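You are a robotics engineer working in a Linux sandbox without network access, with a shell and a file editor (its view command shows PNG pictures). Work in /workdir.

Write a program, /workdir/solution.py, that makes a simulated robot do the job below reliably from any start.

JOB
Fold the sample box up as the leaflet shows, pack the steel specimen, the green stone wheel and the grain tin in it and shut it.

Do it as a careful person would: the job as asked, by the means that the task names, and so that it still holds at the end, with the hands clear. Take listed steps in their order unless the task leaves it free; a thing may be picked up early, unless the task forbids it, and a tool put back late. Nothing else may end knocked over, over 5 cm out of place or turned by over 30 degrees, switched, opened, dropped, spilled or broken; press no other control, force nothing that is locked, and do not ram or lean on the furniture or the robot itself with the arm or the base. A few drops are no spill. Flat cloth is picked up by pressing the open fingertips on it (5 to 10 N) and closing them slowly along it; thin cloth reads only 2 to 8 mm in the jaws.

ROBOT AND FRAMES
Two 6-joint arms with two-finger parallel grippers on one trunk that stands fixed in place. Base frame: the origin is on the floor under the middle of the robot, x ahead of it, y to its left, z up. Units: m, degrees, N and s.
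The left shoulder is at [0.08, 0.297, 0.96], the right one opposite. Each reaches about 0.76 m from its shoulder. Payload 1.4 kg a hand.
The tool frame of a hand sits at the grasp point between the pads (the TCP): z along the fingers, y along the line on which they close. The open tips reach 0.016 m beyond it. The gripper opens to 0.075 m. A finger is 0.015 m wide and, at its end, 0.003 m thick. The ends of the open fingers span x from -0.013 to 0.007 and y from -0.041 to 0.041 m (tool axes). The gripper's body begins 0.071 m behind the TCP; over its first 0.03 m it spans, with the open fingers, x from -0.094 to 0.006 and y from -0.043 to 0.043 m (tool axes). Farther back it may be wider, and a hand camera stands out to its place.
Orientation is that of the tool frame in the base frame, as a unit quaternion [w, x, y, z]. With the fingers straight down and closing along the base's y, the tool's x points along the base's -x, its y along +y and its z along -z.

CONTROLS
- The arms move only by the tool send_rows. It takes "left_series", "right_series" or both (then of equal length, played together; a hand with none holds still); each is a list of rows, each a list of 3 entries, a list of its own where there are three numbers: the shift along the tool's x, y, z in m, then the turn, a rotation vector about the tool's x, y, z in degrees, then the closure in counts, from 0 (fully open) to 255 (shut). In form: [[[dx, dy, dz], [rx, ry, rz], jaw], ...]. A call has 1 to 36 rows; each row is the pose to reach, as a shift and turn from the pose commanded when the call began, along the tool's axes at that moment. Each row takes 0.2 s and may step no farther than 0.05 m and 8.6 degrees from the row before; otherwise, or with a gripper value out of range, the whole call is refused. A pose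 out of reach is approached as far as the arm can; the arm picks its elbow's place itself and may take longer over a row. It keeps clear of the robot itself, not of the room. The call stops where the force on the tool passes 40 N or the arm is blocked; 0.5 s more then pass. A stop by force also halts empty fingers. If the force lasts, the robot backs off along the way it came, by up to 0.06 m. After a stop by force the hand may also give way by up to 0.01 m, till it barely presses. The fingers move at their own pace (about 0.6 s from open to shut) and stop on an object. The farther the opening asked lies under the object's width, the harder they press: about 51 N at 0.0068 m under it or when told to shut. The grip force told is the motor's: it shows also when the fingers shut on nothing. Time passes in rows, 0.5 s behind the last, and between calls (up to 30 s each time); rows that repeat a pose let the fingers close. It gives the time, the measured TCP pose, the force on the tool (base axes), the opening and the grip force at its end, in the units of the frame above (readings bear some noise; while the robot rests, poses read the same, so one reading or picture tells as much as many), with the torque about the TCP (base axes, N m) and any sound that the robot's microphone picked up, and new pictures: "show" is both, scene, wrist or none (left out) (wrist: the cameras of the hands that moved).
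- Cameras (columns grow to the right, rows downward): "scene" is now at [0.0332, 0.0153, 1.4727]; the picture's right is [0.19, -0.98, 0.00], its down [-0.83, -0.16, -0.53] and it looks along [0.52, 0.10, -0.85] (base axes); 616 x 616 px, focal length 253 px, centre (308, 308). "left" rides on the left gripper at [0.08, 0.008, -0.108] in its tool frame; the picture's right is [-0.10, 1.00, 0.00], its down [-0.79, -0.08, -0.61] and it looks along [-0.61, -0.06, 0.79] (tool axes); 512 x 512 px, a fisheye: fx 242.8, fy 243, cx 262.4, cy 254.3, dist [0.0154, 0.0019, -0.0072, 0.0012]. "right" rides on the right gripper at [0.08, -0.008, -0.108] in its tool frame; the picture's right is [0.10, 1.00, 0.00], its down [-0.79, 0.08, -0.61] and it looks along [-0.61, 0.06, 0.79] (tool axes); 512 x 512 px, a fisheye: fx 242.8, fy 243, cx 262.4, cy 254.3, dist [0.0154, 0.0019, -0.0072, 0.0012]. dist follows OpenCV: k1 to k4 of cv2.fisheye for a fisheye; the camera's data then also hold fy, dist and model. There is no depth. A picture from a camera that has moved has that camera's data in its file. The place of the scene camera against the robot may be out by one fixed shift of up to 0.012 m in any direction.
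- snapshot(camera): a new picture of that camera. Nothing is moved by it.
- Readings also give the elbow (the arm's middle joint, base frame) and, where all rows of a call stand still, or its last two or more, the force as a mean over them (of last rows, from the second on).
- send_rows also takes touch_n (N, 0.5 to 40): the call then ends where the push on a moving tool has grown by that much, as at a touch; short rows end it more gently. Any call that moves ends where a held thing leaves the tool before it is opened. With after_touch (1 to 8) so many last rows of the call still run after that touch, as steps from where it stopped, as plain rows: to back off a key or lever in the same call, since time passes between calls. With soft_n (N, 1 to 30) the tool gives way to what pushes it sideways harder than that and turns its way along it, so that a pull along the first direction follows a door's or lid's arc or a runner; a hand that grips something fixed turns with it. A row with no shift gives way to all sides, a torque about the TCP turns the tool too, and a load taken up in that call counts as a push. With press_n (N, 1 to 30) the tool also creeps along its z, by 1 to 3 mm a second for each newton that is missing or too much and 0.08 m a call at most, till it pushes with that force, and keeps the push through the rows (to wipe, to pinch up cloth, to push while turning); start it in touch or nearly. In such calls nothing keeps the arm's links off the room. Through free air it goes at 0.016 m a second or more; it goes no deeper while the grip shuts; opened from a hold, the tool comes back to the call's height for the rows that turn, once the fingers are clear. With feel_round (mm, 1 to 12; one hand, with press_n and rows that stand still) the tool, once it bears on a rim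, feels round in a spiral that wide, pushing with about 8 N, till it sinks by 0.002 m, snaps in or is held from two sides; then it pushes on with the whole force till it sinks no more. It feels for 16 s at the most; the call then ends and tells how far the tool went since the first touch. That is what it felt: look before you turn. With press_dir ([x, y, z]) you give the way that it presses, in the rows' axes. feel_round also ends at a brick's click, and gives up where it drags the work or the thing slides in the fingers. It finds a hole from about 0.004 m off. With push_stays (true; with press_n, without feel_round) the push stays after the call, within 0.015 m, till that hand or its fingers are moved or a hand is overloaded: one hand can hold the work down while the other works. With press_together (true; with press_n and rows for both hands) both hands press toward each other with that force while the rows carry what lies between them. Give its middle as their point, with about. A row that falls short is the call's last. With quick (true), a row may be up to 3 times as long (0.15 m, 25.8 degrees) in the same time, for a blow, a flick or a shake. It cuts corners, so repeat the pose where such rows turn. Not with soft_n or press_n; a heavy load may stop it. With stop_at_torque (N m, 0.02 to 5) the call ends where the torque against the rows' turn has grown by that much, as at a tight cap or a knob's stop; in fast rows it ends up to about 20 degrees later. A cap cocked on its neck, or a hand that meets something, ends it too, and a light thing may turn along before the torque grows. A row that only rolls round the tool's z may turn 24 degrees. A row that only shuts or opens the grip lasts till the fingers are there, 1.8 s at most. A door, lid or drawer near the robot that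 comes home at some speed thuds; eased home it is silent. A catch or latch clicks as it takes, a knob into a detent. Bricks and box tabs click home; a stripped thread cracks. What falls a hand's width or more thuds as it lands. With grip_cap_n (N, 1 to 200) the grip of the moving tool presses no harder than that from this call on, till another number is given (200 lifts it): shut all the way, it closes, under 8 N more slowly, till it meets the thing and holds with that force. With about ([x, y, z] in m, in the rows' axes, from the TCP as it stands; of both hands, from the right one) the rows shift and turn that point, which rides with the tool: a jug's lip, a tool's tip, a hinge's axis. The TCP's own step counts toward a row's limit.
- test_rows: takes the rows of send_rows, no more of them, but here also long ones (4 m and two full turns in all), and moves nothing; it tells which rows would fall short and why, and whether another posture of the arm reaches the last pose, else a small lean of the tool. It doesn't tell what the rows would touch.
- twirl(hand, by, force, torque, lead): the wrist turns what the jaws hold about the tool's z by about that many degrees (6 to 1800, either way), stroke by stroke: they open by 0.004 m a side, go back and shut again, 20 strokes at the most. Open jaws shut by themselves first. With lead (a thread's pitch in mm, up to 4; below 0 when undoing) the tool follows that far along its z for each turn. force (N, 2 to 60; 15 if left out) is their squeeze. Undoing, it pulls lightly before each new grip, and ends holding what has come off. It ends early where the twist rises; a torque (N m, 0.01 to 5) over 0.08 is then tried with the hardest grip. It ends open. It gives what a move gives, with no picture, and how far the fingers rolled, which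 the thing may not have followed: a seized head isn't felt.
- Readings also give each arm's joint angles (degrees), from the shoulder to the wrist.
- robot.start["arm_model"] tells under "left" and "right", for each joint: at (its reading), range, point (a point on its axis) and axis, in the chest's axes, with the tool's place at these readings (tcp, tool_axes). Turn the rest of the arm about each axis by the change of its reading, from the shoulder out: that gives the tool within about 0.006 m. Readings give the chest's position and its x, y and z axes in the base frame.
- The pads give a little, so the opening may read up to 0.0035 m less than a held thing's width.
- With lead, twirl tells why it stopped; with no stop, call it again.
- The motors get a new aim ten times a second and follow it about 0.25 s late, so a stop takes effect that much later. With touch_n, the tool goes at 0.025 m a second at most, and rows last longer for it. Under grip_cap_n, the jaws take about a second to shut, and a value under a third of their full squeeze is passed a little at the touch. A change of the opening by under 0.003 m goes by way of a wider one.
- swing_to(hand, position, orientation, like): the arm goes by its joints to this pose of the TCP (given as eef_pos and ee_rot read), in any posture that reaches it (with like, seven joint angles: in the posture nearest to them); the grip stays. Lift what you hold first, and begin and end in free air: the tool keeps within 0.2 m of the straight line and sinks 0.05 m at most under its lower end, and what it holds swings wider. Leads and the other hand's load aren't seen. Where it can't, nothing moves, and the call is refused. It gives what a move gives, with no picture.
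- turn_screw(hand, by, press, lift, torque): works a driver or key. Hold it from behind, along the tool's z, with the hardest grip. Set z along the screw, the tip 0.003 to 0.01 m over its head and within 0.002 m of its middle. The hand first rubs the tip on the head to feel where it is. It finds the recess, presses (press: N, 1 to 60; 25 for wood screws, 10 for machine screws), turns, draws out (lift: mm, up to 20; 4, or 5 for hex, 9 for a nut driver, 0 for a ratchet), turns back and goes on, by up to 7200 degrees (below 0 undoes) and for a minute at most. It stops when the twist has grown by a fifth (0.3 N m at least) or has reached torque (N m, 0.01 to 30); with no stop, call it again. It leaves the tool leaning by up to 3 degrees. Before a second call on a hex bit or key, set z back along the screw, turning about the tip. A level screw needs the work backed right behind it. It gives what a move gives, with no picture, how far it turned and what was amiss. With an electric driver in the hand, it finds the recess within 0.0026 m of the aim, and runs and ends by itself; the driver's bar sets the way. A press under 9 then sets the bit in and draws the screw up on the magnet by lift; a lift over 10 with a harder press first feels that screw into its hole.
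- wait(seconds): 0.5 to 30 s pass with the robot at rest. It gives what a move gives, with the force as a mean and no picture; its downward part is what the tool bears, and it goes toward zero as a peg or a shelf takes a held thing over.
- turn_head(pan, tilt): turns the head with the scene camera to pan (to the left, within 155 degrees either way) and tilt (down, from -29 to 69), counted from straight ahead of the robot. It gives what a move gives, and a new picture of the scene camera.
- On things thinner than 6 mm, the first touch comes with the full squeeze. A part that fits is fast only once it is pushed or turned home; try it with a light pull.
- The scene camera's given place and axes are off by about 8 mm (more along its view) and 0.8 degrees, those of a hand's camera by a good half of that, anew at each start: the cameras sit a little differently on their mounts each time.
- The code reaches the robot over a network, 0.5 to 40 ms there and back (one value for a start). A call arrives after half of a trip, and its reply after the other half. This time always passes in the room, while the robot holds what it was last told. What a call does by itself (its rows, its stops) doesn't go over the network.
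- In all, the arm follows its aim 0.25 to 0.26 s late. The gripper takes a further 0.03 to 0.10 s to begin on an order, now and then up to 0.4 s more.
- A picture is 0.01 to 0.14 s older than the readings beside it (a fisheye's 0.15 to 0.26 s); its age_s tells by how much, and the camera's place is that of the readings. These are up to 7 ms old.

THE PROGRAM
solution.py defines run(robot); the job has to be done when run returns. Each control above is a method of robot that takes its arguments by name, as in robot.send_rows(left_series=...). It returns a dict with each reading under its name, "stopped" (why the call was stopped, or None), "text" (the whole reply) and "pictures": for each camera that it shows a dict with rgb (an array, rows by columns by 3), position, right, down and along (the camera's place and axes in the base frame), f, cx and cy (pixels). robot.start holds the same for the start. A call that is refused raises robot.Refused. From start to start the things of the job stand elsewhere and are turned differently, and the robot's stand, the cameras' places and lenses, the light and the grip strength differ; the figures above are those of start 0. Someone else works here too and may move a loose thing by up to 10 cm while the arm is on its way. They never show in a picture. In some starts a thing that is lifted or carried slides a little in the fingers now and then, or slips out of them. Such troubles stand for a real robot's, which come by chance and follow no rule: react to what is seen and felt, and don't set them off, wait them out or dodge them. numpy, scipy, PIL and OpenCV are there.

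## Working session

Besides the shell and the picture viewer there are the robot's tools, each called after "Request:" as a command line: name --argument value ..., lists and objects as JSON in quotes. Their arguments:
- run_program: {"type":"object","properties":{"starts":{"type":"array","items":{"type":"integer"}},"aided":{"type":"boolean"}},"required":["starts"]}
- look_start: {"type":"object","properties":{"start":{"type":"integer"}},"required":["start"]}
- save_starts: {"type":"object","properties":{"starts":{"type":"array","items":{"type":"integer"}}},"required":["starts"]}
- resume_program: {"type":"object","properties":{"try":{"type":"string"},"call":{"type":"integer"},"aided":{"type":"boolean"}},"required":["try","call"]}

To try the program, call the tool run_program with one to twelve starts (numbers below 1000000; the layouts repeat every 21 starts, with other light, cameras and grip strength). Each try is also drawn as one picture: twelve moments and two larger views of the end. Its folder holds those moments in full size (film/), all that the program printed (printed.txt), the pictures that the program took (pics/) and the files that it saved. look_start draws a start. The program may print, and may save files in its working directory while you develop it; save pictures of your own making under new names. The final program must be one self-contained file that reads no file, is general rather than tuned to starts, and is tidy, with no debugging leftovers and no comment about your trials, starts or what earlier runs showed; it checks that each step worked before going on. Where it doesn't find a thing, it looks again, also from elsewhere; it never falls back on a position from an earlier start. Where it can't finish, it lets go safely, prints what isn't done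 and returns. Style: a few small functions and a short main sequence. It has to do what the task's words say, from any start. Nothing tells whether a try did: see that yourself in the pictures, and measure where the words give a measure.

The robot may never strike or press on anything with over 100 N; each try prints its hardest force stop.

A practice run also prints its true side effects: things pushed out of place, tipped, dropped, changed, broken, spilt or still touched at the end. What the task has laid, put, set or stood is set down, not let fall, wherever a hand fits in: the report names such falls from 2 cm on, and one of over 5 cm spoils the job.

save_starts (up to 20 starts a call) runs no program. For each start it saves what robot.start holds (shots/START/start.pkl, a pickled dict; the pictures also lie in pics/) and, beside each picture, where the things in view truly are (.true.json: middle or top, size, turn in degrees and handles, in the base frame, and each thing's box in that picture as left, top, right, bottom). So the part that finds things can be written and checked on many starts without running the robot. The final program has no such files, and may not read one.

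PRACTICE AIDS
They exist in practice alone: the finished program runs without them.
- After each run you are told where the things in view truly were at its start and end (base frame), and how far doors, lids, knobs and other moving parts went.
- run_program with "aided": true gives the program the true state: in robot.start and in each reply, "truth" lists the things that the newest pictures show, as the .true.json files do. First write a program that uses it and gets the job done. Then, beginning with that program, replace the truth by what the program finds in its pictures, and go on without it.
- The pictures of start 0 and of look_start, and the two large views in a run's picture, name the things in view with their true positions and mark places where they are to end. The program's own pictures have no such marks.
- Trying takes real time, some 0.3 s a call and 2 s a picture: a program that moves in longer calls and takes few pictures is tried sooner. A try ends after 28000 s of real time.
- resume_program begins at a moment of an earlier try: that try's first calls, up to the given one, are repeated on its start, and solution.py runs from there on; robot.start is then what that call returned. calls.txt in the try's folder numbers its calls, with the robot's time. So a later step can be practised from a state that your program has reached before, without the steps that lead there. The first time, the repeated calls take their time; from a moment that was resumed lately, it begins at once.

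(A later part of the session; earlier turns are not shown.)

```bash
cd /workdir/w; sed -n 331,660p src/d_job.py
```

```text
        """A small lift leaves the inner wall just off the table, so that the finger catches it for a big one."""
        self.lift_edge([6])
        self.lift_edge([6, 12, 18, 24, 30, 36])
        self.rig.go(FRONT, self.blade(-0.196, 0.025, 50), rest=1)
        self.loosen(0.003, 1)
        self.look(FRONT, {"front wall": 4, "wall top": 2, "inner wall": 2})
        return panel("far tab", self.folds)[2, 3] > 0.009

    def take_handle(self):
        """Gets a finger under the flat inner wall, and pinches it."""
        rig, blade, edge, tip = self.rig, self.blade, -0.171, CORNER
        hold, = self.hold_pose(BACK, [place(self.box, (0, 0.05, CARD))], self.box @ [finger(0, -0.06, 0.04, 15), finger(0, -0.12, 0.03, 55)])
        rig.travel({BACK: shift(z=0.05) @ hold, FRONT: blade(edge - 0.025, 0.05, 12, cock=1)}, {BACK: 0, FRONT: SPAN})
        rig.go(BACK, hold, pushing(BACK, hold, -14 * Z), step=0.02)
        self.loosen(0.002, 0.5)
        self.look(FRONT)
        if not any(self.bend_up() for _ in range(5)):
            raise Trouble("the inner wall does not come up")
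        rig.go(FRONT, blade(edge - 0.012, 0.01, 50), blade(edge - 0.01, 0.002, 50, 0, -1.5), step=0.01)
        floor = place(inv(self.box) @ rig.pose(FRONT), CORNER)[2]
        self.note("down", FRONT, tip)
        rig.go(FRONT, blade(edge - 0.008, floor + 0.001, 50), blade(edge + 0.018, floor + 0.002, 54, 0.5), step=0.007)
        self.note("under", FRONT, tip)
        self.folds.update({"front wall": 1, "wall top": 8, "inner wall": 26})
        self.handle = panel("inner wall", self.folds) @ pinch(-0.012, 0.018, -8, 1)
        rig.go(FRONT, self.box @ shift(z=-0.002) @ self.handle @ shift(y=SPAN / 2 - 0.003), step=0.012)
        self.note("in", FRONT, tip)
        rig.go(FRONT, self.box @ self.handle, jaw=0, step=0.013, rest=1)
        rig.go(FRONT, pushing(FRONT, self.box @ self.handle, -15 * Z), rest=1)
        self.note("press", FRONT)
        rig.go(FRONT, self.holding(self.box), rest=1)
        self.note("pinch", FRONT)
        if rig.read(FRONT, "width") < 0.001:
            raise Trouble("the inner wall is not in the fingers")
        self.handle = planar(inv(self.box) @ rig.pose(FRONT) @ inv(self.handle)) @ self.handle
        rig.go(BACK, hold, shift(z=0.08) @ hold)
        self.note("free", FRONT)

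    # ------------------------------------------------------------ folding

    def at(self, name, grip, angle=None):
        """Pose of a hand that grips a panel which is folded to an angle, in the box frame."""
        return panel(name, self.folds if angle is None else {**self.folds, name: angle}) @ grip

    def scoop(self, name, grip, first, deeper=0.0):
        """Open jaws round a panel, turned so that their closing folds it to a first angle."""
        T, tips = self.at(name, grip, first), (0, 0, TIP)
        return shift(*(place(self.at(name, shift(y=-deeper) @ grip), tips) - place(T, tips))) @ T

    def check_pinch(self, hand, name):
        self.note("pinch", hand)
        if self.rig.read(hand, "width") < 0.001:
            raise Trouble(f"the {name} is not in the fingers")

    def crease(self, name, grip, utmost, loose=()):
        """Turns a pinched panel far over, holds it there so that it stays up, and lets it go."""
        rig, rest_angle = self.rig, 85
        def way(start, end, count):
            return [self.box @ self.at(name, grip, angle) for angle in np.linspace(start, end, count + 1)[1:]]
        rig.go(BACK, *(shift(z=-0.004) @ T for T in way(self.folds[name], utmost, 6)), turn=8)
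        self.note("stop", BACK)
        rig.wait(5)
        self.note("held", BACK)
        rig.go(BACK, *way(utmost, rest_angle, 4), turn=8)
        self.folds[name] = rest_angle
        rig.go(BACK, rig.aim(BACK), rig.aim(BACK), rig.aim(BACK) @ shift(z=-0.05), jaw=0.025)
        self.note("free", BACK)
        self.follow()
        self.folds.update(loose)
        self.look_held(dict.fromkeys([name, *loose], 9))

    def raise_panel(self, name, grip, lift, hang, sag):
        """Lifts the box so that the back hand can pinch a panel that lies flat, and folds that up.
        While the front hand is lifted by one transform, the box hangs at another, its creases sagging."""
        rig, first, flat = self.rig, 56, dict(self.folds)
        end_poses = [(self.handle, self.at(name, grip, a), a <= 140) for a in (90, 120, 140, 152)]
        end_poses += [(None, self.at(name, grip, 85) @ shift(z=-0.05))]
        self.folds.update(sag)
        scoop = self.scoop(name, grip, first, 0.013)
        far_off = hang @ scoop @ shift(z=-0.05)
        begin = self.station([(lift @ self.handle, T) for T in (far_off, hang @ scoop, hang @ self.at(name, grip, first))])
        end = self.station(end_poses, begin)
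        rig.travel({BACK: shift(z=0.06) @ begin @ far_off}, {BACK: 0.07})
        self.carry(begin, begin @ far_off, begin @ lift @ self.handle)
        self.box = begin @ hang
        self.loosen(0.005, 2, 0.006, 2)
        self.look(BACK, dict.fromkeys(sag, 3))
        scoop = self.box @ self.scoop(name, grip, first, 0.013)
        rig.go(BACK, scoop @ shift(z=-0.04), scoop, step=0.02)
        self.note("gape", BACK)
        rig.go(BACK, self.box @ self.at(name, grip, first), jaw=0, step=0.007, rest=1)
        self.check_pinch(BACK, name)
        hung, goal = self.box, end @ planar(inv(begin @ hang) @ self.box)
        self.folds = flat
        shares = (0.33, 0.67, 1)
        rig.move({FRONT: [*(between(begin @ lift, end, s) @ self.handle for s in shares[:-1]), self.holding(end)],
                  BACK: [between(hung, goal, s) @ self.at(name, grip, first + (75 - first) * s) for s in shares]})
        self.lies_at(goal)
        self.note("down", BACK)
        self.folds[name] = 75

    def fold_side(self, name):
        s = 1 if name.startswith("far") else -1
        lift = shift(y=0.29) @ spin("x", -10) @ shift(y=-0.29)
        sag = {"back wall": 4, "lid": 4, "front wall": 10, "wall top": 5, "inner wall": 17}
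        grip = pinch(0.022 * s, 0.03, 26 * s, -s)
        self.raise_panel(name, grip, lift, shift(z=0.04) @ spin("x", -13), sag)
        self.crease(name, grip, 152, {name.replace("side", end + " ear"): -10 for end in ("front", "back")})

    def flatten_front(self):
        """Holds the inner wall lower and harder, so that the wall's top lies flat under the ears."""
        hinge = FLAT["inner wall"]
        self.handle, self.weight = hinge @ spin("x", -10) @ inv(hinge) @ self.handle, 14
        self.folds.update({"front wall": 0.1, "wall top": 2, "inner wall": 23})
        self.rig.go(FRONT, self.holding(self.box), rest=1)
        self.note("flat", FRONT)

    def fold_ear(self, name):
        rig = self.rig
        up = 1 if name in ("far front ear", "near back ear") else -1
        slant, first = {"far front ear": (90, 30), "near front ear": (96, 10),
                        "far back ear": (85, 10), "near back ear": (85, 10)}[name]
        grip = pinch(up * -0.002, 0.033, up * slant, 1 if "front" in name else -1)
        above = self.scoop(name, grip, first) @ shift(z=-0.04)
        goal = self.station([(self.handle, self.at(name, grip, a)) for a in (first, 50, 100, 143)]
                            + [(self.handle, T) for T in (above, self.at(name, grip, 85) @ shift(z=-0.04))])
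        rig.go(BACK, shift(z=0.02) @ rig.aim(BACK))
        self.carry(goal, shift(z=0.015) @ goal @ above)
        rig.go(BACK, goal @ above, jaw=0.045)
        self.look_held({name: 6, SHEET[name][0]: 3})
        rig.go(BACK, self.box @ self.scoop(name, grip, first), step=0.02)
        self.note("gape", BACK)
        rig.go(BACK, self.box @ self.at(name, grip, first), jaw=0, step=0.008, rest=2)
        self.check_pinch(BACK, name)
        rig.go(BACK, *(shift(z=0.008) @ self.box @ self.at(name, grip, a) for a in (first, 40)), turn=5)
        self.note("over", BACK)
        self.folds[name] = 40
        self.crease(name, grip, 143)

    def wall(self, angles):
        """Frame of the inner wall for angles of the three front creases."""
        return panel("inner wall", dict(zip(("front wall", "wall top", "inner wall"), angles)))

    def raise_front(self):
        """While the back hand presses on the base, the front hand stands the front wall up."""
        rig = self.rig
        grip = inv(self.wall((0, 2, 23))) @ self.handle
        up = [(0, 2, 21), (20, 3, 17), (38, 4, 15), (56, 4, 15)]
        busy = [self.wall(a) @ grip for a in up[3:]] + [finger(0, y, z) for y, z in ((-0.06, 0.03),)] + [finger(0, y, z, 54) for y, z in ((-0.115, 0.065), (-0.05, 0.06))]
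        goal = self.station([(T, finger(0, 0.025, CARD, 30, -40, 210)) for T in busy] + [(self.handle, finger(0, 0.04, -0.02, 45, -40, 210), False)])
        rig.go(BACK, shift(z=0.02) @ rig.aim(BACK))
        before, self.box = self.box, goal
        hold, = self.hold_pose(BACK, [place(goal, (0, 0.025, CARD))], goal @ busy)
        self.box = before
        self.carry(goal, shift(z=0.07) @ hold)
        self.look_held({})
        hold = self.box @ inv(goal) @ hold
        rig.go(BACK, shift(z=0.06) @ hold, jaw=0)
        rig.go(BACK, hold, pushing(BACK, hold, -14 * Z), step=0.02)
        self.hold = hold
        self.note("hold", BACK)
        def lifted(angles, force):
            return self.press(FRONT, self.wall(angles) @ grip, force * panel("front wall", {"front wall": angles[0]})[:3, 2])
        for a, f in zip(up, (0, 2.2, 2.8, 3.4)):
            rig.go(FRONT, lifted(a, f), turn=8)
            self.note("up", FRONT)
        rig.wait(3)
        rig.go(FRONT, lifted((44, 2, 14), 1.5), lifted((31, 1, 14), 0))
        self.note("back", FRONT)
        rig.go(FRONT, rig.aim(FRONT), rig.aim(FRONT), rig.aim(FRONT) @ shift(z=-0.045), jaw=0.025)
        self.note("free", FRONT)
        self.folds.update({"front wall": 30, "wall top": 1, "inner wall": 14})

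    def rolling(self, angles, reach, lean, opening):
        """The hand with its upper fingertip so far out on the inner wall."""
        return finger(*place(self.wall(angles), (0, reach, -CARD / 2)), lean) @ shift(y=-opening / 2)

    def roll(self, *steps):
        for angles, reach, lean, opening, push, down in steps:
            opening /= 1000
            T = self.rolling(angles, reach / 1000, lean, opening)
            self.rig.go(FRONT, self.press(FRONT, T, (0, push, -down), (0, opening / 2, TIP)), jaw=opening, step=0.012, turn=5, rest=1)
            self.note("roll", FRONT, (0, opening / 2, TIP))

    def on_ears(self, y, z, down=0):
        return self.press(BACK, finger(0, y, z, 28, 270, 90) @ shift(0.003), -down * Z)

    def square_sides(self):
        """The back hand presses on the tips of both back ears and draws them together."""
        rig = self.rig
        rig.go(BACK, self.hold, shift(z=0.09) @ self.hold)
        rig.travel({BACK: self.on_ears(0.073, 0.075)}, {BACK: SPAN})
        rig.go(BACK, self.on_ears(0.073, 0.05), self.on_ears(0.073, 0.047, 3), step=0.012)
        self.note("ears", BACK)
        rig.go(BACK, self.on_ears(0.069, 0.045, 6), self.on_ears(0.064, 0.042, 10), jaw=(0.069, 0.063), rest=2)
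        self.note("drawn", BACK)

    def roll_over(self):
        rig = self.rig
        rig.go(FRONT, self.box @ shift(z=0.02) @ self.rolling((32, 1, 14), 0.035, 76, 0.025) @ shift(z=-0.05), rest=1)
        self.loosen(0.002, 1)
        self.look(FRONT, {"front wall": 5, "wall top": 2, "inner wall": 6})
        F, I = self.folds["front wall"], self.folds["inner wall"]
        rig.go(FRONT, self.box @ self.rolling((F, 1, I), 0.018, 76, 0.02) @ shift(z=-0.04), jaw=0.02)
        self.roll(((F, 1, I), 18, 76, 20, 0, 0), ((52, 4, I + 3), 18, 76, 30, 2.1, -0.7), ((72, 5, I + 4), 18, 76, 40, 3, 0.2),
                  ((90, 6, I + 5), 18, 74, 46, 4, 1.5), ((90, 22, I + 14), 18, 68, 46, 7, 6), ((90, 45, I + 13), 18, 58, 43, 3.5, 7),
                  ((87, 50, I + 11), 18, 54, 42, 0, 6))
        self.square_sides()
        self.roll(((89, 70, I + 11), 18, 50, 42, 0, 8), ((90, 92, I + 10), 21, 42, 42, 1, 8))
        rig.go(BACK, self.on_ears(0.06, 0.045, 4), self.on_ears(0.06, 0.06), step=0.012)
        rig.travel({BACK: shift(z=0.02) @ self.on_ears(0.16, 0.09)}, {BACK: SPAN})
        self.note("alone", FRONT)
        self.roll(((90, 92, 37), 28, 25, 35, 0, 9), ((90, 92, 50), 35, 10, 31, 0, 10), ((90, 92, 60), 44, 0, 30, 0, 10))

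    def on_wall(self, z, opening, down=0):
        return self.press(FRONT, finger(0, WALL + max(opening - 0.008, 0) / 2, z), -down * Z)

    def take_wall(self):
        """Pinches the double front wall, which is the box's handle from now on."""
        rig = self.rig
        self.handle, self.weight = finger(0, WALL, 0.022), 6
        rig.go(FRONT, self.box @ shift(z=0.045) @ self.handle, jaw=0.04, rest=1)
        rig.go(FRONT, self.box @ self.handle)
        rig.go(FRONT, self.box @ self.handle, jaw=0, rest=3)
        self.note("wall", FRONT)
        if not 0.006 < rig.read(FRONT, "width") < 0.011:
            raise Trouble("the front wall is not in the fingers")
        self.handle = shift(z=place(inv(self.box) @ rig.pose(FRONT), (0, 0, TIP))[2] - 0.022) @ self.handle
        self.follow()

    def seat(self):
        """Squeezes the inner wall home at its foot, and presses its tabs into their slots."""
        rig = self.rig
        rig.go(FRONT, self.on_wall(0.006, 0.03, 8), self.on_wall(0.006, 0.03, 2), rest=1)
        self.note("deep", FRONT)
        rig.go(FRONT, self.on_wall(0.007, 0.02), self.on_wall(0.007, 0), jaw=(0.02, 0), rest=3)
        self.note("shut", FRONT)
        if rig.read(FRONT, "width") > 0.011:
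            raise Trouble("the inner wall does not go home")
        self.lies_at(rig.pose(FRONT) @ inv(finger(0, WALL, 0)))
        self.folds.update(TRAY)
        above = self.on_wall(0.062, 0)
        rig.go(FRONT, self.on_wall(0.008, 0), self.on_wall(0.008, 0), above, jaw=0.025)
        rig.go(FRONT, above, jaw=0, rest=1)
        rig.go(FRONT, self.on_wall(0.051, 0.012), self.on_wall(0.049, 0.012, 20), step=0.012, rest=2)
        self.note("press", FRONT)
        rig.go(FRONT, above)
        self.take_wall()

    def fold_lid_part(self, name):
        grip = {"far wing": pinch(0.022, 0.018, 30, -1), "near wing": pinch(-0.022, 0.018, -30, 1),
                "flap": pinch(-0.025, 0.022, 10, -1)}[name]
        self.raise_panel(name, grip, tipped(14), tipped(14), {"back wall": -5.5, "lid": -3})
        self.crease(name, grip, 152)

    def let_go(self):
        """Leaves the tray where both hands reach into it."""
        rig = self.rig
        rig.travel({BACK: PARKED[BACK]})
        inside = [finger(x, y, z, 12, 0) for x, y in SLOTS.values() for z in (0.005, 0.005 + LIFT)]
        self.carry(self.station([(T, None) for T in (self.handle, *inside)] + [(None, T) for T in inside]))
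        rig.go(FRONT, self.box @ self.handle, jaw=0.03, rest=2)
        rig.go(FRONT, self.box @ shift(z=0.07) @ self.handle, jaw=SPAN, rest=1)
        self.look(FRONT)

    def on_lid(self, back, lid, reach, lean):
        """The back hand's fingertips on the outside of the lid."""
        return finger(*place(panel("lid", {"back wall": back, "lid": lid}), (0, reach, -0.004)), lean, 270)

    def shut(self):
        rig = self.rig
        rig.travel({BACK: PARKED[BACK]})
        rig.travel({FRONT: self.box @ finger(0, WALL, 0.09)}, {FRONT: SPAN}, rest=1)
        self.loosen(0.004, 2)
        self.look(FRONT, moved=True)
        self.take_wall()
        under = finger(0, 0.215, 0.022, 68, 270)
        rise = [(25, 5, 0.09, 68), (45, 7, 0.085, 66), (68, 8, 0.08, 62), (90, 8, 0.08, 56)]
        fall = [(91, 30, 0.1, 48), (91, 50, 0.105, 42), (91, 68, 0.105, 36)]
        stop = finger(0, -0.075, 0.035, 68)
        tuck = [finger(0, y, z, 68) for y, z in ((-0.095, 0.074), (-0.055, 0.074), (-0.06, 0.057))]
        goal = self.station([(tipped(16) @ self.handle, shift(y=y) @ under) for y in (0, 0.07)]
                            + [(self.handle, self.on_lid(*p)) for p in rise]
                            + [(T, self.on_lid(*fall[-1])) for T in (stop, *tuck)] + [(None, self.on_lid(90, 90, 0.115, 30))])
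        self.carry(goal, goal @ shift(0, 0.08, 0.07) @ under, goal @ tipped(16) @ self.handle)
        rig.go(BACK, self.box @ shift(y=0.08) @ under, self.box @ under, jaw=0)
        self.note("under", BACK)
        def push(back, lid, reach, lean, force=None):
            normal = panel("lid", {"back wall": back, "lid": lid})[:3, 2]
            return self.press(BACK, self.on_lid(back, lid, reach, lean), normal * (force or 0.18 / reach))
        rig.move({FRONT: [self.holding(self.box)], BACK: [push(*rise[0], 1.5)]}, step=0.012, turn=4)
        self.note("down", BACK)
        rig.go(BACK, *(push(*p, 1.5) for p in rise[1:]), rest=1)
        self.note("rise", BACK)
        rig.go(FRONT, self.box @ self.handle, jaw=0.03, rest=2)
        rig.go(FRONT, self.box @ finger(0, WALL - 0.005, 0.07, 15), self.box @ tuck[0], self.box @ shift(y=-0.015) @ stop,
               self.box @ stop, jaw=(0.03, 0, 0, 0))
        self.note("stop", FRONT)
        for p in fall:
            rig.go(BACK, push(*p), rest=1)
            self.note("fall", BACK)
        rig.go(FRONT, self.box @ shift(y=-0.02) @ stop, self.box @ tuck[0], step=0.02, rest=1)
        self.note("off", FRONT)
        rig.picture(FRONT)
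        rig.go(FRONT, self.press(FRONT, tuck[1], 2.5 * Y), step=0.015, rest=1)
        self.note("tuck", FRONT)
        rig.move({FRONT: [self.press(FRONT, tuck[2], 2.5 * Y)], BACK: [push(91, 79, 0.105, 34, 3)]}, step=0.008, rest=1)
        self.note("in", FRONT)
        rig.go(FRONT, self.box @ shift(y=-0.04) @ tuck[2])
        self.note("off", FRONT)
        rig.go(BACK, push(90, 90, 0.115, 30, 6), step=0.012, rest=2)
        self.note("home", BACK)
        rig.wait(4)
        rig.go(BACK, push(90, 90, 0.115, 30, 0.1), self.box @ shift(z=0.06) @ self.on_lid(90, 90, 0.115, 30), step=0.012)
        self.note("left", BACK)
        rig.wait(10)
        self.note("later", BACK)
```

```bash
cd /workdir/w; cat src/c_see.py src/c_zfind.py src/c_ztrack.py
```

```text
# ---------------------------------------------------------------- pictures

class View:
    """A picture, with the pose of its camera (x right, y down, z along the view)."""

    def __init__(self, shot):
        self.shot, self.pose = shot, np.eye(4)
        self.pose[:3] = np.c_[shot["right"], shot["down"], shot["along"], shot["position"]]
        self.rgb = cv2.GaussianBlur(shot["rgb"].astype(np.float32), (0, 0), 0.7)
        r, g, b = np.moveaxis(self.rgb, -1, 0) + 4
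        self.card = np.clip(np.minimum(((r - b) / (r + b) - 0.06) / 0.08, (r / g - 0.95) / 0.08), 0, 1)
        self.card *= np.clip((r - 40) / 20, 0, 1)
        self.clear = (1 - self.card) * np.clip((g - 45) / 20, 0, 1)
        self.shade = np.log(r)

    def project(self, points):
        """Pixels of points that are given in the camera's frame."""
        s = self.shot
        radius = np.hypot(points[..., 0], points[..., 1]) + 1e-9
        angle = np.arctan2(radius, points[..., 2])
        if s.get("model") == "fisheye":
            spread = angle * np.polyval([*s["dist"][::-1], 1], np.minimum(angle, 1.4) ** 2)
        else:
            spread = np.tan(np.minimum(angle, 1.4))
        return points[..., :2] * (spread / radius)[..., None] * (s["f"], s.get("fy", s["f"])) + (s["cx"], s["cy"])

    def sample(self, image, pixels):
        return cv2.remap(image, pixels.astype(np.float32), None, cv2.INTER_LINEAR)

    def at(self, image, points):
        """An image's values at points of the room; zero outside the picture."""
        return self.sample(image, self.project(apply(inv(self.pose), np.atleast_2d(points))).reshape(-1, points.shape[-2], 2)).reshape(points.shape[:-1]) \
            if points.ndim > 2 else np.concatenate([self.at(image, points[None, i:i + 30000])[0] for i in range(0, len(points), 30000)])


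def outline_points(spacing=0.005):
    """Points along the outline of every panel: its number, place, outward normal, and whether on a hinge."""
    found = []
    for number, name in enumerate(PANELS):
        ring = np.array([(u, v, 0) for u, v in SHEET[name][3]]) / 1000
        for a, b in zip(ring, np.roll(ring, -1, 0)):
            count = int(norm(b - a) / spacing + 0.3)
            found += [(number, a + (b - a) * (i + 0.5) / count, np.cross(b - a, Z) / norm(b - a)) for i in range(count)]
    return [np.array(column) for column in zip(*found)]


def first_hit(frames, points):
    """For rays from the origin through points: at what multiple of the point they first meet a panel."""
    nearest = np.full(len(points), np.inf)
    for name, F in zip(PANELS, frames):
        along = place(F) @ F[:3, 2] / (points @ F[:3, 2] + 1e-12)
        local = (points * along[:, None] - place(F)) @ F[:3, :2] * 1000
        ring = np.array(SHEET[name][3], float)
        sides, to_point = np.roll(ring, -1, 0) - ring, local[:, None] - ring
        inside = (sides[:, 0] * to_point[..., 1] >= sides[:, 1] * to_point[..., 0]).all(1)
        nearest = np.where(inside & (along > 0), np.minimum(nearest, along), nearest)
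    return nearest


RIM_PANEL, RIM_POINT, RIM_NORMAL = outline_points()


def rim_points(folds, outside=0.0):
    return apply(all_panels(folds)[RIM_PANEL], (RIM_POINT + outside * RIM_NORMAL)[:, None])[:, 0]


def visible_edges(view, frames, hands):
    """The outline points that can be seen, for panel frames and the hands' balls in the camera's
    frame: their panels, places on these, pixels, normals in the picture, and which lie against card."""
    F = frames[RIM_PANEL]
    middle, out, face = (F[:, :3, :3] @ RIM_POINT[..., None])[..., 0] + place(F), \
        (F[:, :3, :3] @ RIM_NORMAL[..., None])[..., 0], F[:, :3, 2]
    across = np.cross(np.cross(out, face), middle)
    across *= np.sign((across * out).sum(1))[:, None] / norm(across, axis=1)[:, None]
    lip = np.sign((across * face).sum(1))[:, None] * CARD / 2
    points, reach = middle + lip * face, norm(middle, axis=1)
    pixels = view.project(points)
    tangent = view.project(points + 1e-4 * np.cross(out, face)) - pixels
    normal = tangent[:, ::-1] * (1, -1) / (norm(tangent, axis=1)[:, None] + 1e-12)
    normal *= np.sign((normal * (view.project(points + 1e-4 * across) - pixels)).sum(1))[:, None]
    beyond = np.minimum(*(first_hit(frames, points + across * (k * reach[:, None])) for k in (0.006, 0.02)))
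    centres, radii = hands
    ahead = np.clip(points @ centres.T / reach[:, None] ** 2, 0, 1)
    seen = (norm(ahead[..., None] * points[:, None] - centres, axis=-1) > radii).all(1)
    seen &= (first_hit(frames, middle) > 1 - 0.004 / reach) & (beyond > 1 + 0.008 / reach)
    seen &= (points[:, 2] > 0.42 * reach) & (abs(pixels - len(view.rgb) / 2) < len(view.rgb) / 2 - 6).all(1)
    return RIM_PANEL[seen], (RIM_POINT + lip * Z)[seen], pixels[seen], normal[seen], np.isfinite(beyond[seen])


def edge_profiles(view, pixels, normal, on_card, steps):
    """How much the picture looks like the expected edge, at steps along the normals."""
    line = pixels[:, None] + steps[:, None] * normal[:, None]
    def at(image, *offsets):
        return np.mean([view.sample(image, line + offset * normal[:, None]) for offset in offsets], 0)
    inner = at(view.card, -1, -2.5)
    outer = inner * (1 - at(view.card, 1, 2)) * np.clip(2 * at(view.clear, 2.5, 4.5), 0, 1)
    step = np.clip((abs(at(view.shade, 1) - at(view.shade, -1)) - 0.03) / 0.12, 0, 1)
    profiles = np.where(on_card[:, None], 0.6 * step * inner * at(view.card, 3, 5), outer)
    return profiles ** 2


def fit(view, scene, mean, covariance, hands):
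    """Adjusts parameters so that the model's edges meet the picture's. scene(parameters) gives the
    panels' frames in the camera's frame. Returns them, their covariance, and the share of each
    panel's edges that was found."""
    rng, state, prior = np.random.default_rng(0), mean.copy(), inv(covariance)
    for reach, starts in ((48, 40), (14, 8), (6, 1), (4, 1)):
        frames = scene(state)
        panels, points, pixels, normal, on_card = visible_edges(view, frames, hands)
        if len(points) < 12:
            return mean, covariance, np.zeros((2, len(PANELS)))
        nudged = scene(state + 1e-5 * np.eye(len(state)))[:, panels]
        moved = view.project((nudged[..., :3, :3] @ points[..., None])[..., 0] + place(nudged))
        J = ((moved - pixels) * normal).sum(-1).T / 1e-5
        steps = np.arange(-reach, reach + 0.1, 1.0 if reach > 10 else 0.5)
        profiles = edge_profiles(view, pixels, normal, on_card, steps)
        guesses = rng.multivariate_normal(0 * mean, covariance * (reach / 48) ** 2, starts)
        guesses[0] = 0
        for width in np.geomspace(reach / 3, 1.2, 8):
            near = profiles * np.exp(-0.5 * ((steps - (guesses @ J.T)[..., None]) / width) ** 2)
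            mass = near.sum(-1) * (steps[1] - steps[0])
            weight = mass / (mass + 0.4) / (3 + width) ** 2
            target = near @ steps / (near.sum(-1) + 1e-9)
            information = prior + J.T * weight[:, None] @ J
            guesses = np.linalg.solve(information, ((weight * target) @ J + prior @ (mean - state))[..., None])[..., 0]
        off = state + guesses - mean
        best = np.argmax((mass / (mass + 0.4)).sum(1) - ((off @ prior) * off).sum(1))
        state = state + guesses[best]
    inner, outer = (pixels + (J @ guesses[best] + offset)[:, None] * normal for offset in (-3, 3))
    found = mass[best] > 0.2
    missed = (view.sample(view.clear, inner[None])[0] > 0.5) | (~on_card & (view.sample(view.card, outer[None])[0] > 0.5))
    return state, inv(information[best]), [np.bincount(panels, which, len(PANELS)) for which in (found, missed & ~found)]


def apex(view, guess):
    """Pixel of the dark fingertip near a guess."""
    patch = cv2.resize(cv2.getRectSubPix(view.rgb.max(-1), (61, 61), tuple(map(float, guess))), None, fx=4, fy=4)
    dark = (patch <= np.percentile(patch, (3, 55)).mean()).astype(np.uint8)
    _, labels, stats, _ = cv2.connectedComponentsWithStats(cv2.morphologyEx(dark, cv2.MORPH_OPEN, np.ones((7, 7))))
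    rows, columns = np.nonzero(labels == 1 + np.argmax(np.r_[stats[1:, 4], 0]))
    return guess + (np.array([columns[rows < rows[0] + 8].mean(), rows[0]]) - 121.5) / 4 if len(rows) else guess + 99


def mount_error(view, tool):
    """How far a hand camera sits off its given place, told by the open fingertips; None if unclear."""
    tips = apply(inv(view.pose) @ tool, [(0.005, -0.04, TIP), (0.005, 0.04, TIP)])
    seen = np.array([apex(view, guess) for guess in view.project(tips)])
    found = least_squares(lambda error: (view.project(tips - error / 1000) - seen).ravel(), np.zeros(3))
    return found.x / 1000 if abs(found.fun).max() < 1.2 and norm(found.x) < 20 else None


# ---------------------------------------------------------------- finding things

STEEL, WHEEL, TIN = "steel specimen", "green stone wheel", "grain tin"
SIZES = {STEEL: (0.055, 0.02, 0.02), WHEEL: (0.05, 0.05, 0.018), TIN: (0.048, 0.048, 0.019)}
MIDDLE = np.array([0.42, 0.0])        # of the stretch of table that the arms can reach


def ramp(value, low, high):
    return np.clip((value - low) / (high - low), 0, 1)


def grid(middle, reach, step):
    axes = [m + np.arange(-(r // s), r // s + 1) * s for m, r, s in zip(middle, reach, step)]
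    return np.stack(np.meshgrid(*axes, indexing="ij"), -1)


def colours(view, around):
    """How much each pixel looks like the table, card and so on, judged against the table round a place."""
    image = np.log(view.rgb + 6)
    spots = grid((*around, TABLE), (0.2, 0.3, 0), (0.01, 0.01, 1)).reshape(-1, 3)
    samples = np.stack([view.at(channel, spots) for channel in np.moveaxis(image, -1, 0)], -1)
    green = samples[(samples[:, 1] > samples[:, 0] + 0.08) & (samples[:, 1] > 3.9)]
    red, light, blue = np.moveaxis(image - (np.median(green, 0) if len(green) else 0), -1, 0)
    red, blue, lit = red - light, blue - light, ramp(light, -1.1, -0.8)
    contrast = abs(light - median_filter(light[::2, ::2], 11).repeat(2, 0).repeat(2, 1)[:len(light), :len(light)])
    maps = {"table": lit * ramp(np.hypot(red, blue), 0.17, 0.1) * ramp(light, 0.45, 0.3),
            "card": lit * ramp(red - blue, 0.35, 0.5) * ramp(red, 0.15, 0.3),
            "blue": ramp(blue, 0.2, 0.35) * ramp(blue - red, 0.05, 0.25),
            "green": ramp(red + blue, -0.08, -0.2) * ramp(red, 0, -0.06)}
    maps["ground"] = np.maximum(maps["table"], maps["card"])
    maps["dull"] = 1 - np.max([maps["table"] * ramp(contrast, 0.25, 0.12), maps["card"], maps["blue"], maps["green"]], 0)
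    maps["grey"], maps["pale"] = maps["dull"] * lit, maps["dull"] * ramp(light, -0.2, 0.05)
    return maps


def search(score, guesses, step):
    """The pose on the table that scores best, starting from a grid of (x, y, yaw), and its score."""
    rng, guesses = np.random.default_rng(0), guesses.reshape(-1, 3)
    for spread in np.geomspace(1, 0.05, 6):
        scores = np.concatenate([score(on_table(*part.T)) for part in np.array_split(guesses, len(guesses) // 2000 + 1)])
        best = guesses[np.argsort(-scores)[:40]]
        guesses = np.r_[best, np.repeat(best, 15, 0) + rng.normal(0, spread / 2, (15 * len(best), 3)) * step]
    return on_table(*best[0]), scores.max()


def find_box(view, folds, around, reach, yaw=0, turn=180):
    """Pose at which the box covers card and no bare table."""
    maps = colours(view, around)
    evidence, step = maps["card"] - maps["table"], (0.016, 0.016, 8)
    inside, outside = rim_points(folds, -0.004)[::3], rim_points(folds, 0.008)[::3]
    eye = place(inv(on_table(*around, yaw)) @ view.pose)
    free = np.isinf(first_hit(shift(*-eye) @ all_panels(folds), outside - eye))
    points = np.r_[inside[free], inside[~free][::3], outside[free]]
    signs = np.where(np.arange(len(points)) < len(points) - free.sum(), 1, -1)
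    return search(lambda poses: (view.at(evidence, apply(poses, points)) * signs).mean(-1),
                  grid((*around, yaw), (*reach, turn), step), step)


def contour(name):
    """Points round the foot of one of the goods, and their outward normals."""
    length, width, _ = SIZES[name]
    if name != STEEL:
        normals = place(spin("z", np.arange(0, 360, 30)), X)
        return normals * width / 2, normals
    half = [((x, width / 2, 0), Y) for x in (-0.021, -0.007, 0.007, 0.021)] + [((length / 2, y, 0), X) for y in (-0.005, 0, 0.005)]
    return np.swapaxes(np.r_[half, np.negative(half)], 0, 1)


def find_good(view, name, around, reach):
    """Likeliest pose of one of the goods, and how well it fits there."""
    maps, (points, normals), height = colours(view, around), contour(name), SIZES[name][2]

    def share(key, poses, *sets):
        return view.at(maps[key], apply(poses, np.concatenate(sets, -2))).mean(-1)

    def score(poses):
        hidden = (place(inv(poses), place(view.pose)) @ normals.T < 0)[..., None]
        silhouette, top = points + hidden * height * Z, points + height * Z
        beside = share("ground", poses, silhouette + 0.002 * normals, silhouette + 0.007 * normals)
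        if name == STEEL:
            return beside * share("dull", poses, silhouette - 0.0015 * normals) * share("grey", poses, top - 0.005 * normals)
        if name == TIN:
            return beside * share("blue", poses, top - 0.002 * normals, top - 0.007 * normals)
        return share("pale", poses, top - 0.012 * normals, top - 0.016 * normals) * share("green", poses, top - 0.003 * normals, top - 0.007 * normals)

    step = (0.006, 0.006, 20)
    guesses = grid((*around, 0), (*reach, 80 * (name == STEEL)), step).reshape(-1, 3)
    middle = np.c_[guesses[:, :2], np.full(len(guesses), TABLE + height)]
    likely = view.at(cv2.blur(maps[{STEEL: "grey", WHEEL: "pale", TIN: "blue"}[name]], (5, 5)), middle) > 0.2
    return search(score, guesses[likely], step) if likely.any() else (None, 0)


def find_leaflet(view, maps):
    """Frame at the middle of the leaflet's foot, with x toward its back."""
    def edges(inset):
        foot = [(0, y, inset) for y in np.linspace(-0.19, 0.19, 15)]
        return apply(spin("y", 22), foot + [(0, s * (0.21 - inset), z) for s in (-1, 1) for z in np.arange(0.01, 0.1, 0.02)])

    step = (0.012, 0.02, 6)
    return search(lambda poses: view.at(maps["pale"], apply(poses, np.r_[edges(0.004), edges(0.012)])).mean(-1)
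                  * view.at(maps["ground"], apply(poses, np.r_[edges(-0.004), edges(-0.012)])).mean(-1),
                  grid((0.65, 0, 0), (0.25, 0.4, 30), step), step)


def table_limits(view, maps):
    """x of the table's near edge, as far as it shows, and y of its two ends."""
    spots = grid((0.35, 0, TABLE), (0.25, 0.8, 0), (0.005, 0.005, 1))[:, :, 0]
    rows = view.at(maps["ground"], spots)[:, abs(spots[0, :, 1]) < 0.4].mean(1) > 0.5
    columns = view.at(maps["table"], spots)[rows].mean(0) > 0.25
    columns = cv2.morphologyEx(columns.astype(np.uint8), cv2.MORPH_OPEN, np.ones((25, 1))).ravel() > 0
    return spots[np.argmax(rows), 0, 0], spots[0, columns, 1].min(initial=0), spots[0, columns, 1].max(initial=0)


class Room:
    """The table's limits, the leaflet, and the goods that lie about."""

    def __init__(self, view):
        maps = colours(view, MIDDLE)
        self.edge, self.right, self.left = table_limits(view, maps)
        self.leaflet, found = find_leaflet(view, maps)
        log("room", self.edge, self.right, self.left, place(self.leaflet), yaw_of(self.leaflet), found)
        self.goods = {}

    def to_leaflet(self, points):
        x, y, z = np.moveaxis(apply(inv(self.leaflet), points), -1, 0)
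        return np.max([0.33 * z - 0.94 * x, abs(y) - 0.215, z - 0.27], 0)

    def to_things(self, points, but=None):
        gaps = [np.maximum(norm((points - place(pose))[..., :2], axis=-1) - 0.028, points[..., 2] - TABLE - 0.012)
                for name, pose in self.goods.items() if name != but]
        return np.min([self.to_leaflet(points), *gaps], 0)

    def to_brink(self, points):
        return np.min([points[..., 0] - self.edge, points[..., 1] - self.right, self.left - points[..., 1]], 0)


class Tracker:
    """Keeps the box's pose and folds, and the errors of the arms, up to date from the hand cameras."""

    def __init__(self, rig):
        self.rig, self.box, self.folds = rig, None, dict.fromkeys(CREASES, 0.0)
        self.scene_error = np.eye(4)
        self.errors = np.zeros((2, 6))
        self.mounts = {hand: [] for hand in OTHER}
        self.doubt = np.diag(np.r_[[2.5] * 12, 0.02, 0.02, 1e-4, 1e-3, 1e-3, 0.04] ** 2)

    def loosen(self, slide, yaw, lift=0.0, tilt=0.0):
        """Allows for the box having moved by about so much."""
        spread = np.r_[slide, slide, lift, np.radians([tilt, tilt, yaw])]
        self.doubt[12:, 12:] += np.diag(spread ** 2)

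    def lies_at(self, box, slide=0.005, yaw=2):
        """Notes that the box lies on the table at about this pose."""
        self.box = shift(z=TABLE) @ planar(box)
        self.doubt[14:17] = self.doubt[:, 14:17] = 0
        self.loosen(slide, yaw, 0.0007, 0.2)

    def view(self, camera):
        """A new picture, its camera's pose corrected for the errors that are known."""
        rig, view = self.rig, View(self.rig.picture(camera))
        if camera == "scene":
            view.pose = self.scene_error @ view.pose
            return view
        error = mount_error(view, rig.reading(camera)) if rig.read(camera, "width") > SPAN - 0.001 else None
        if error is not None:
            self.mounts[camera].append(error)
        error = np.median(self.mounts[camera] or [np.zeros(3)], 0)
        view.pose = rig.pose(camera) @ inv(rig.reading(camera)) @ view.pose @ shift(*error)
        return view

    def look(self, hand, loose=None, moved=False):
        """Takes a picture with a hand and tells whether the model fits it. Loose tells by about how many
        degrees creases may be off; a box that may have been moved is searched for if it does not fit."""
        view = self.view(hand)
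        if self.adjust(hand, view, loose or {}):
            return True
        if moved:
            box, found = find_box(view, self.folds, place(self.box)[:2], (0.12, 0.12), yaw_of(self.box), 32)
            log("refind", place(inv(self.box) @ box), yaw_of(inv(self.box) @ box), found)
            if found > 0.25:
                self.lies_at(box, 0.008, 2)
                return self.adjust(hand, view, loose or {})
        return False

    def adjust(self, hand, view, loose):
        rig, arm = self.rig, list(OTHER).index(hand)
        mount, q = inv(rig.pose(hand)) @ view.pose, joints(hand, rig.reading(hand))[0]
        folds = np.array([self.folds[name] for name in CREASES])

        def camera(p):
            return links(hand, q + p[..., 6 * arm:6 * arm + 6] + p[..., 18:24])[-1] @ mount

        def scene(p):
            box = self.box @ twist(p[..., 12:15], p[..., 15:18])
            return (inv(camera(p)) @ box)[..., None, :, :] @ all_panels(dict(zip(CREASES, p[..., 24:].T)))

        mean = np.r_[self.errors.ravel(), np.zeros(12), folds]
        spread = [0.3] * 6 + [loose.get(name, 2.0 if self.folds[name] else 0.2) for name in CREASES]
        own, other = (balls(h, rig.pose(h), rig.read(h, "width")) for h in (hand, OTHER[hand]))
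        hands = (apply(inv(view.pose), np.r_[own[0][:12], own[0][15:25], other[0]]),
                 np.r_[own[1][:12], own[1][15:25], other[1]])
        p, covariance, (found, missed) = fit(view, scene, mean, block_diag(self.doubt, np.diag(spread) ** 2), hands)
        self.debug(hand, view, scene, mean, p, hands, found, missed)
        if found.sum() < 25 or found.sum() < 2.5 * missed.sum():
            return False
        self.errors, self.doubt = p[:12].reshape(2, 6), covariance[:18, :18]
        rig.errors = dict(zip(OTHER, self.errors))
        rig.errors[hand] = rig.errors[hand] + p[18:24]
        self.box = self.box @ twist(p[12:15], p[15:18])
        self.folds = {name: angle if self.folds[name] or name in loose else 0.0
                      for name, angle in zip(CREASES, p[24:])}
        return True
```

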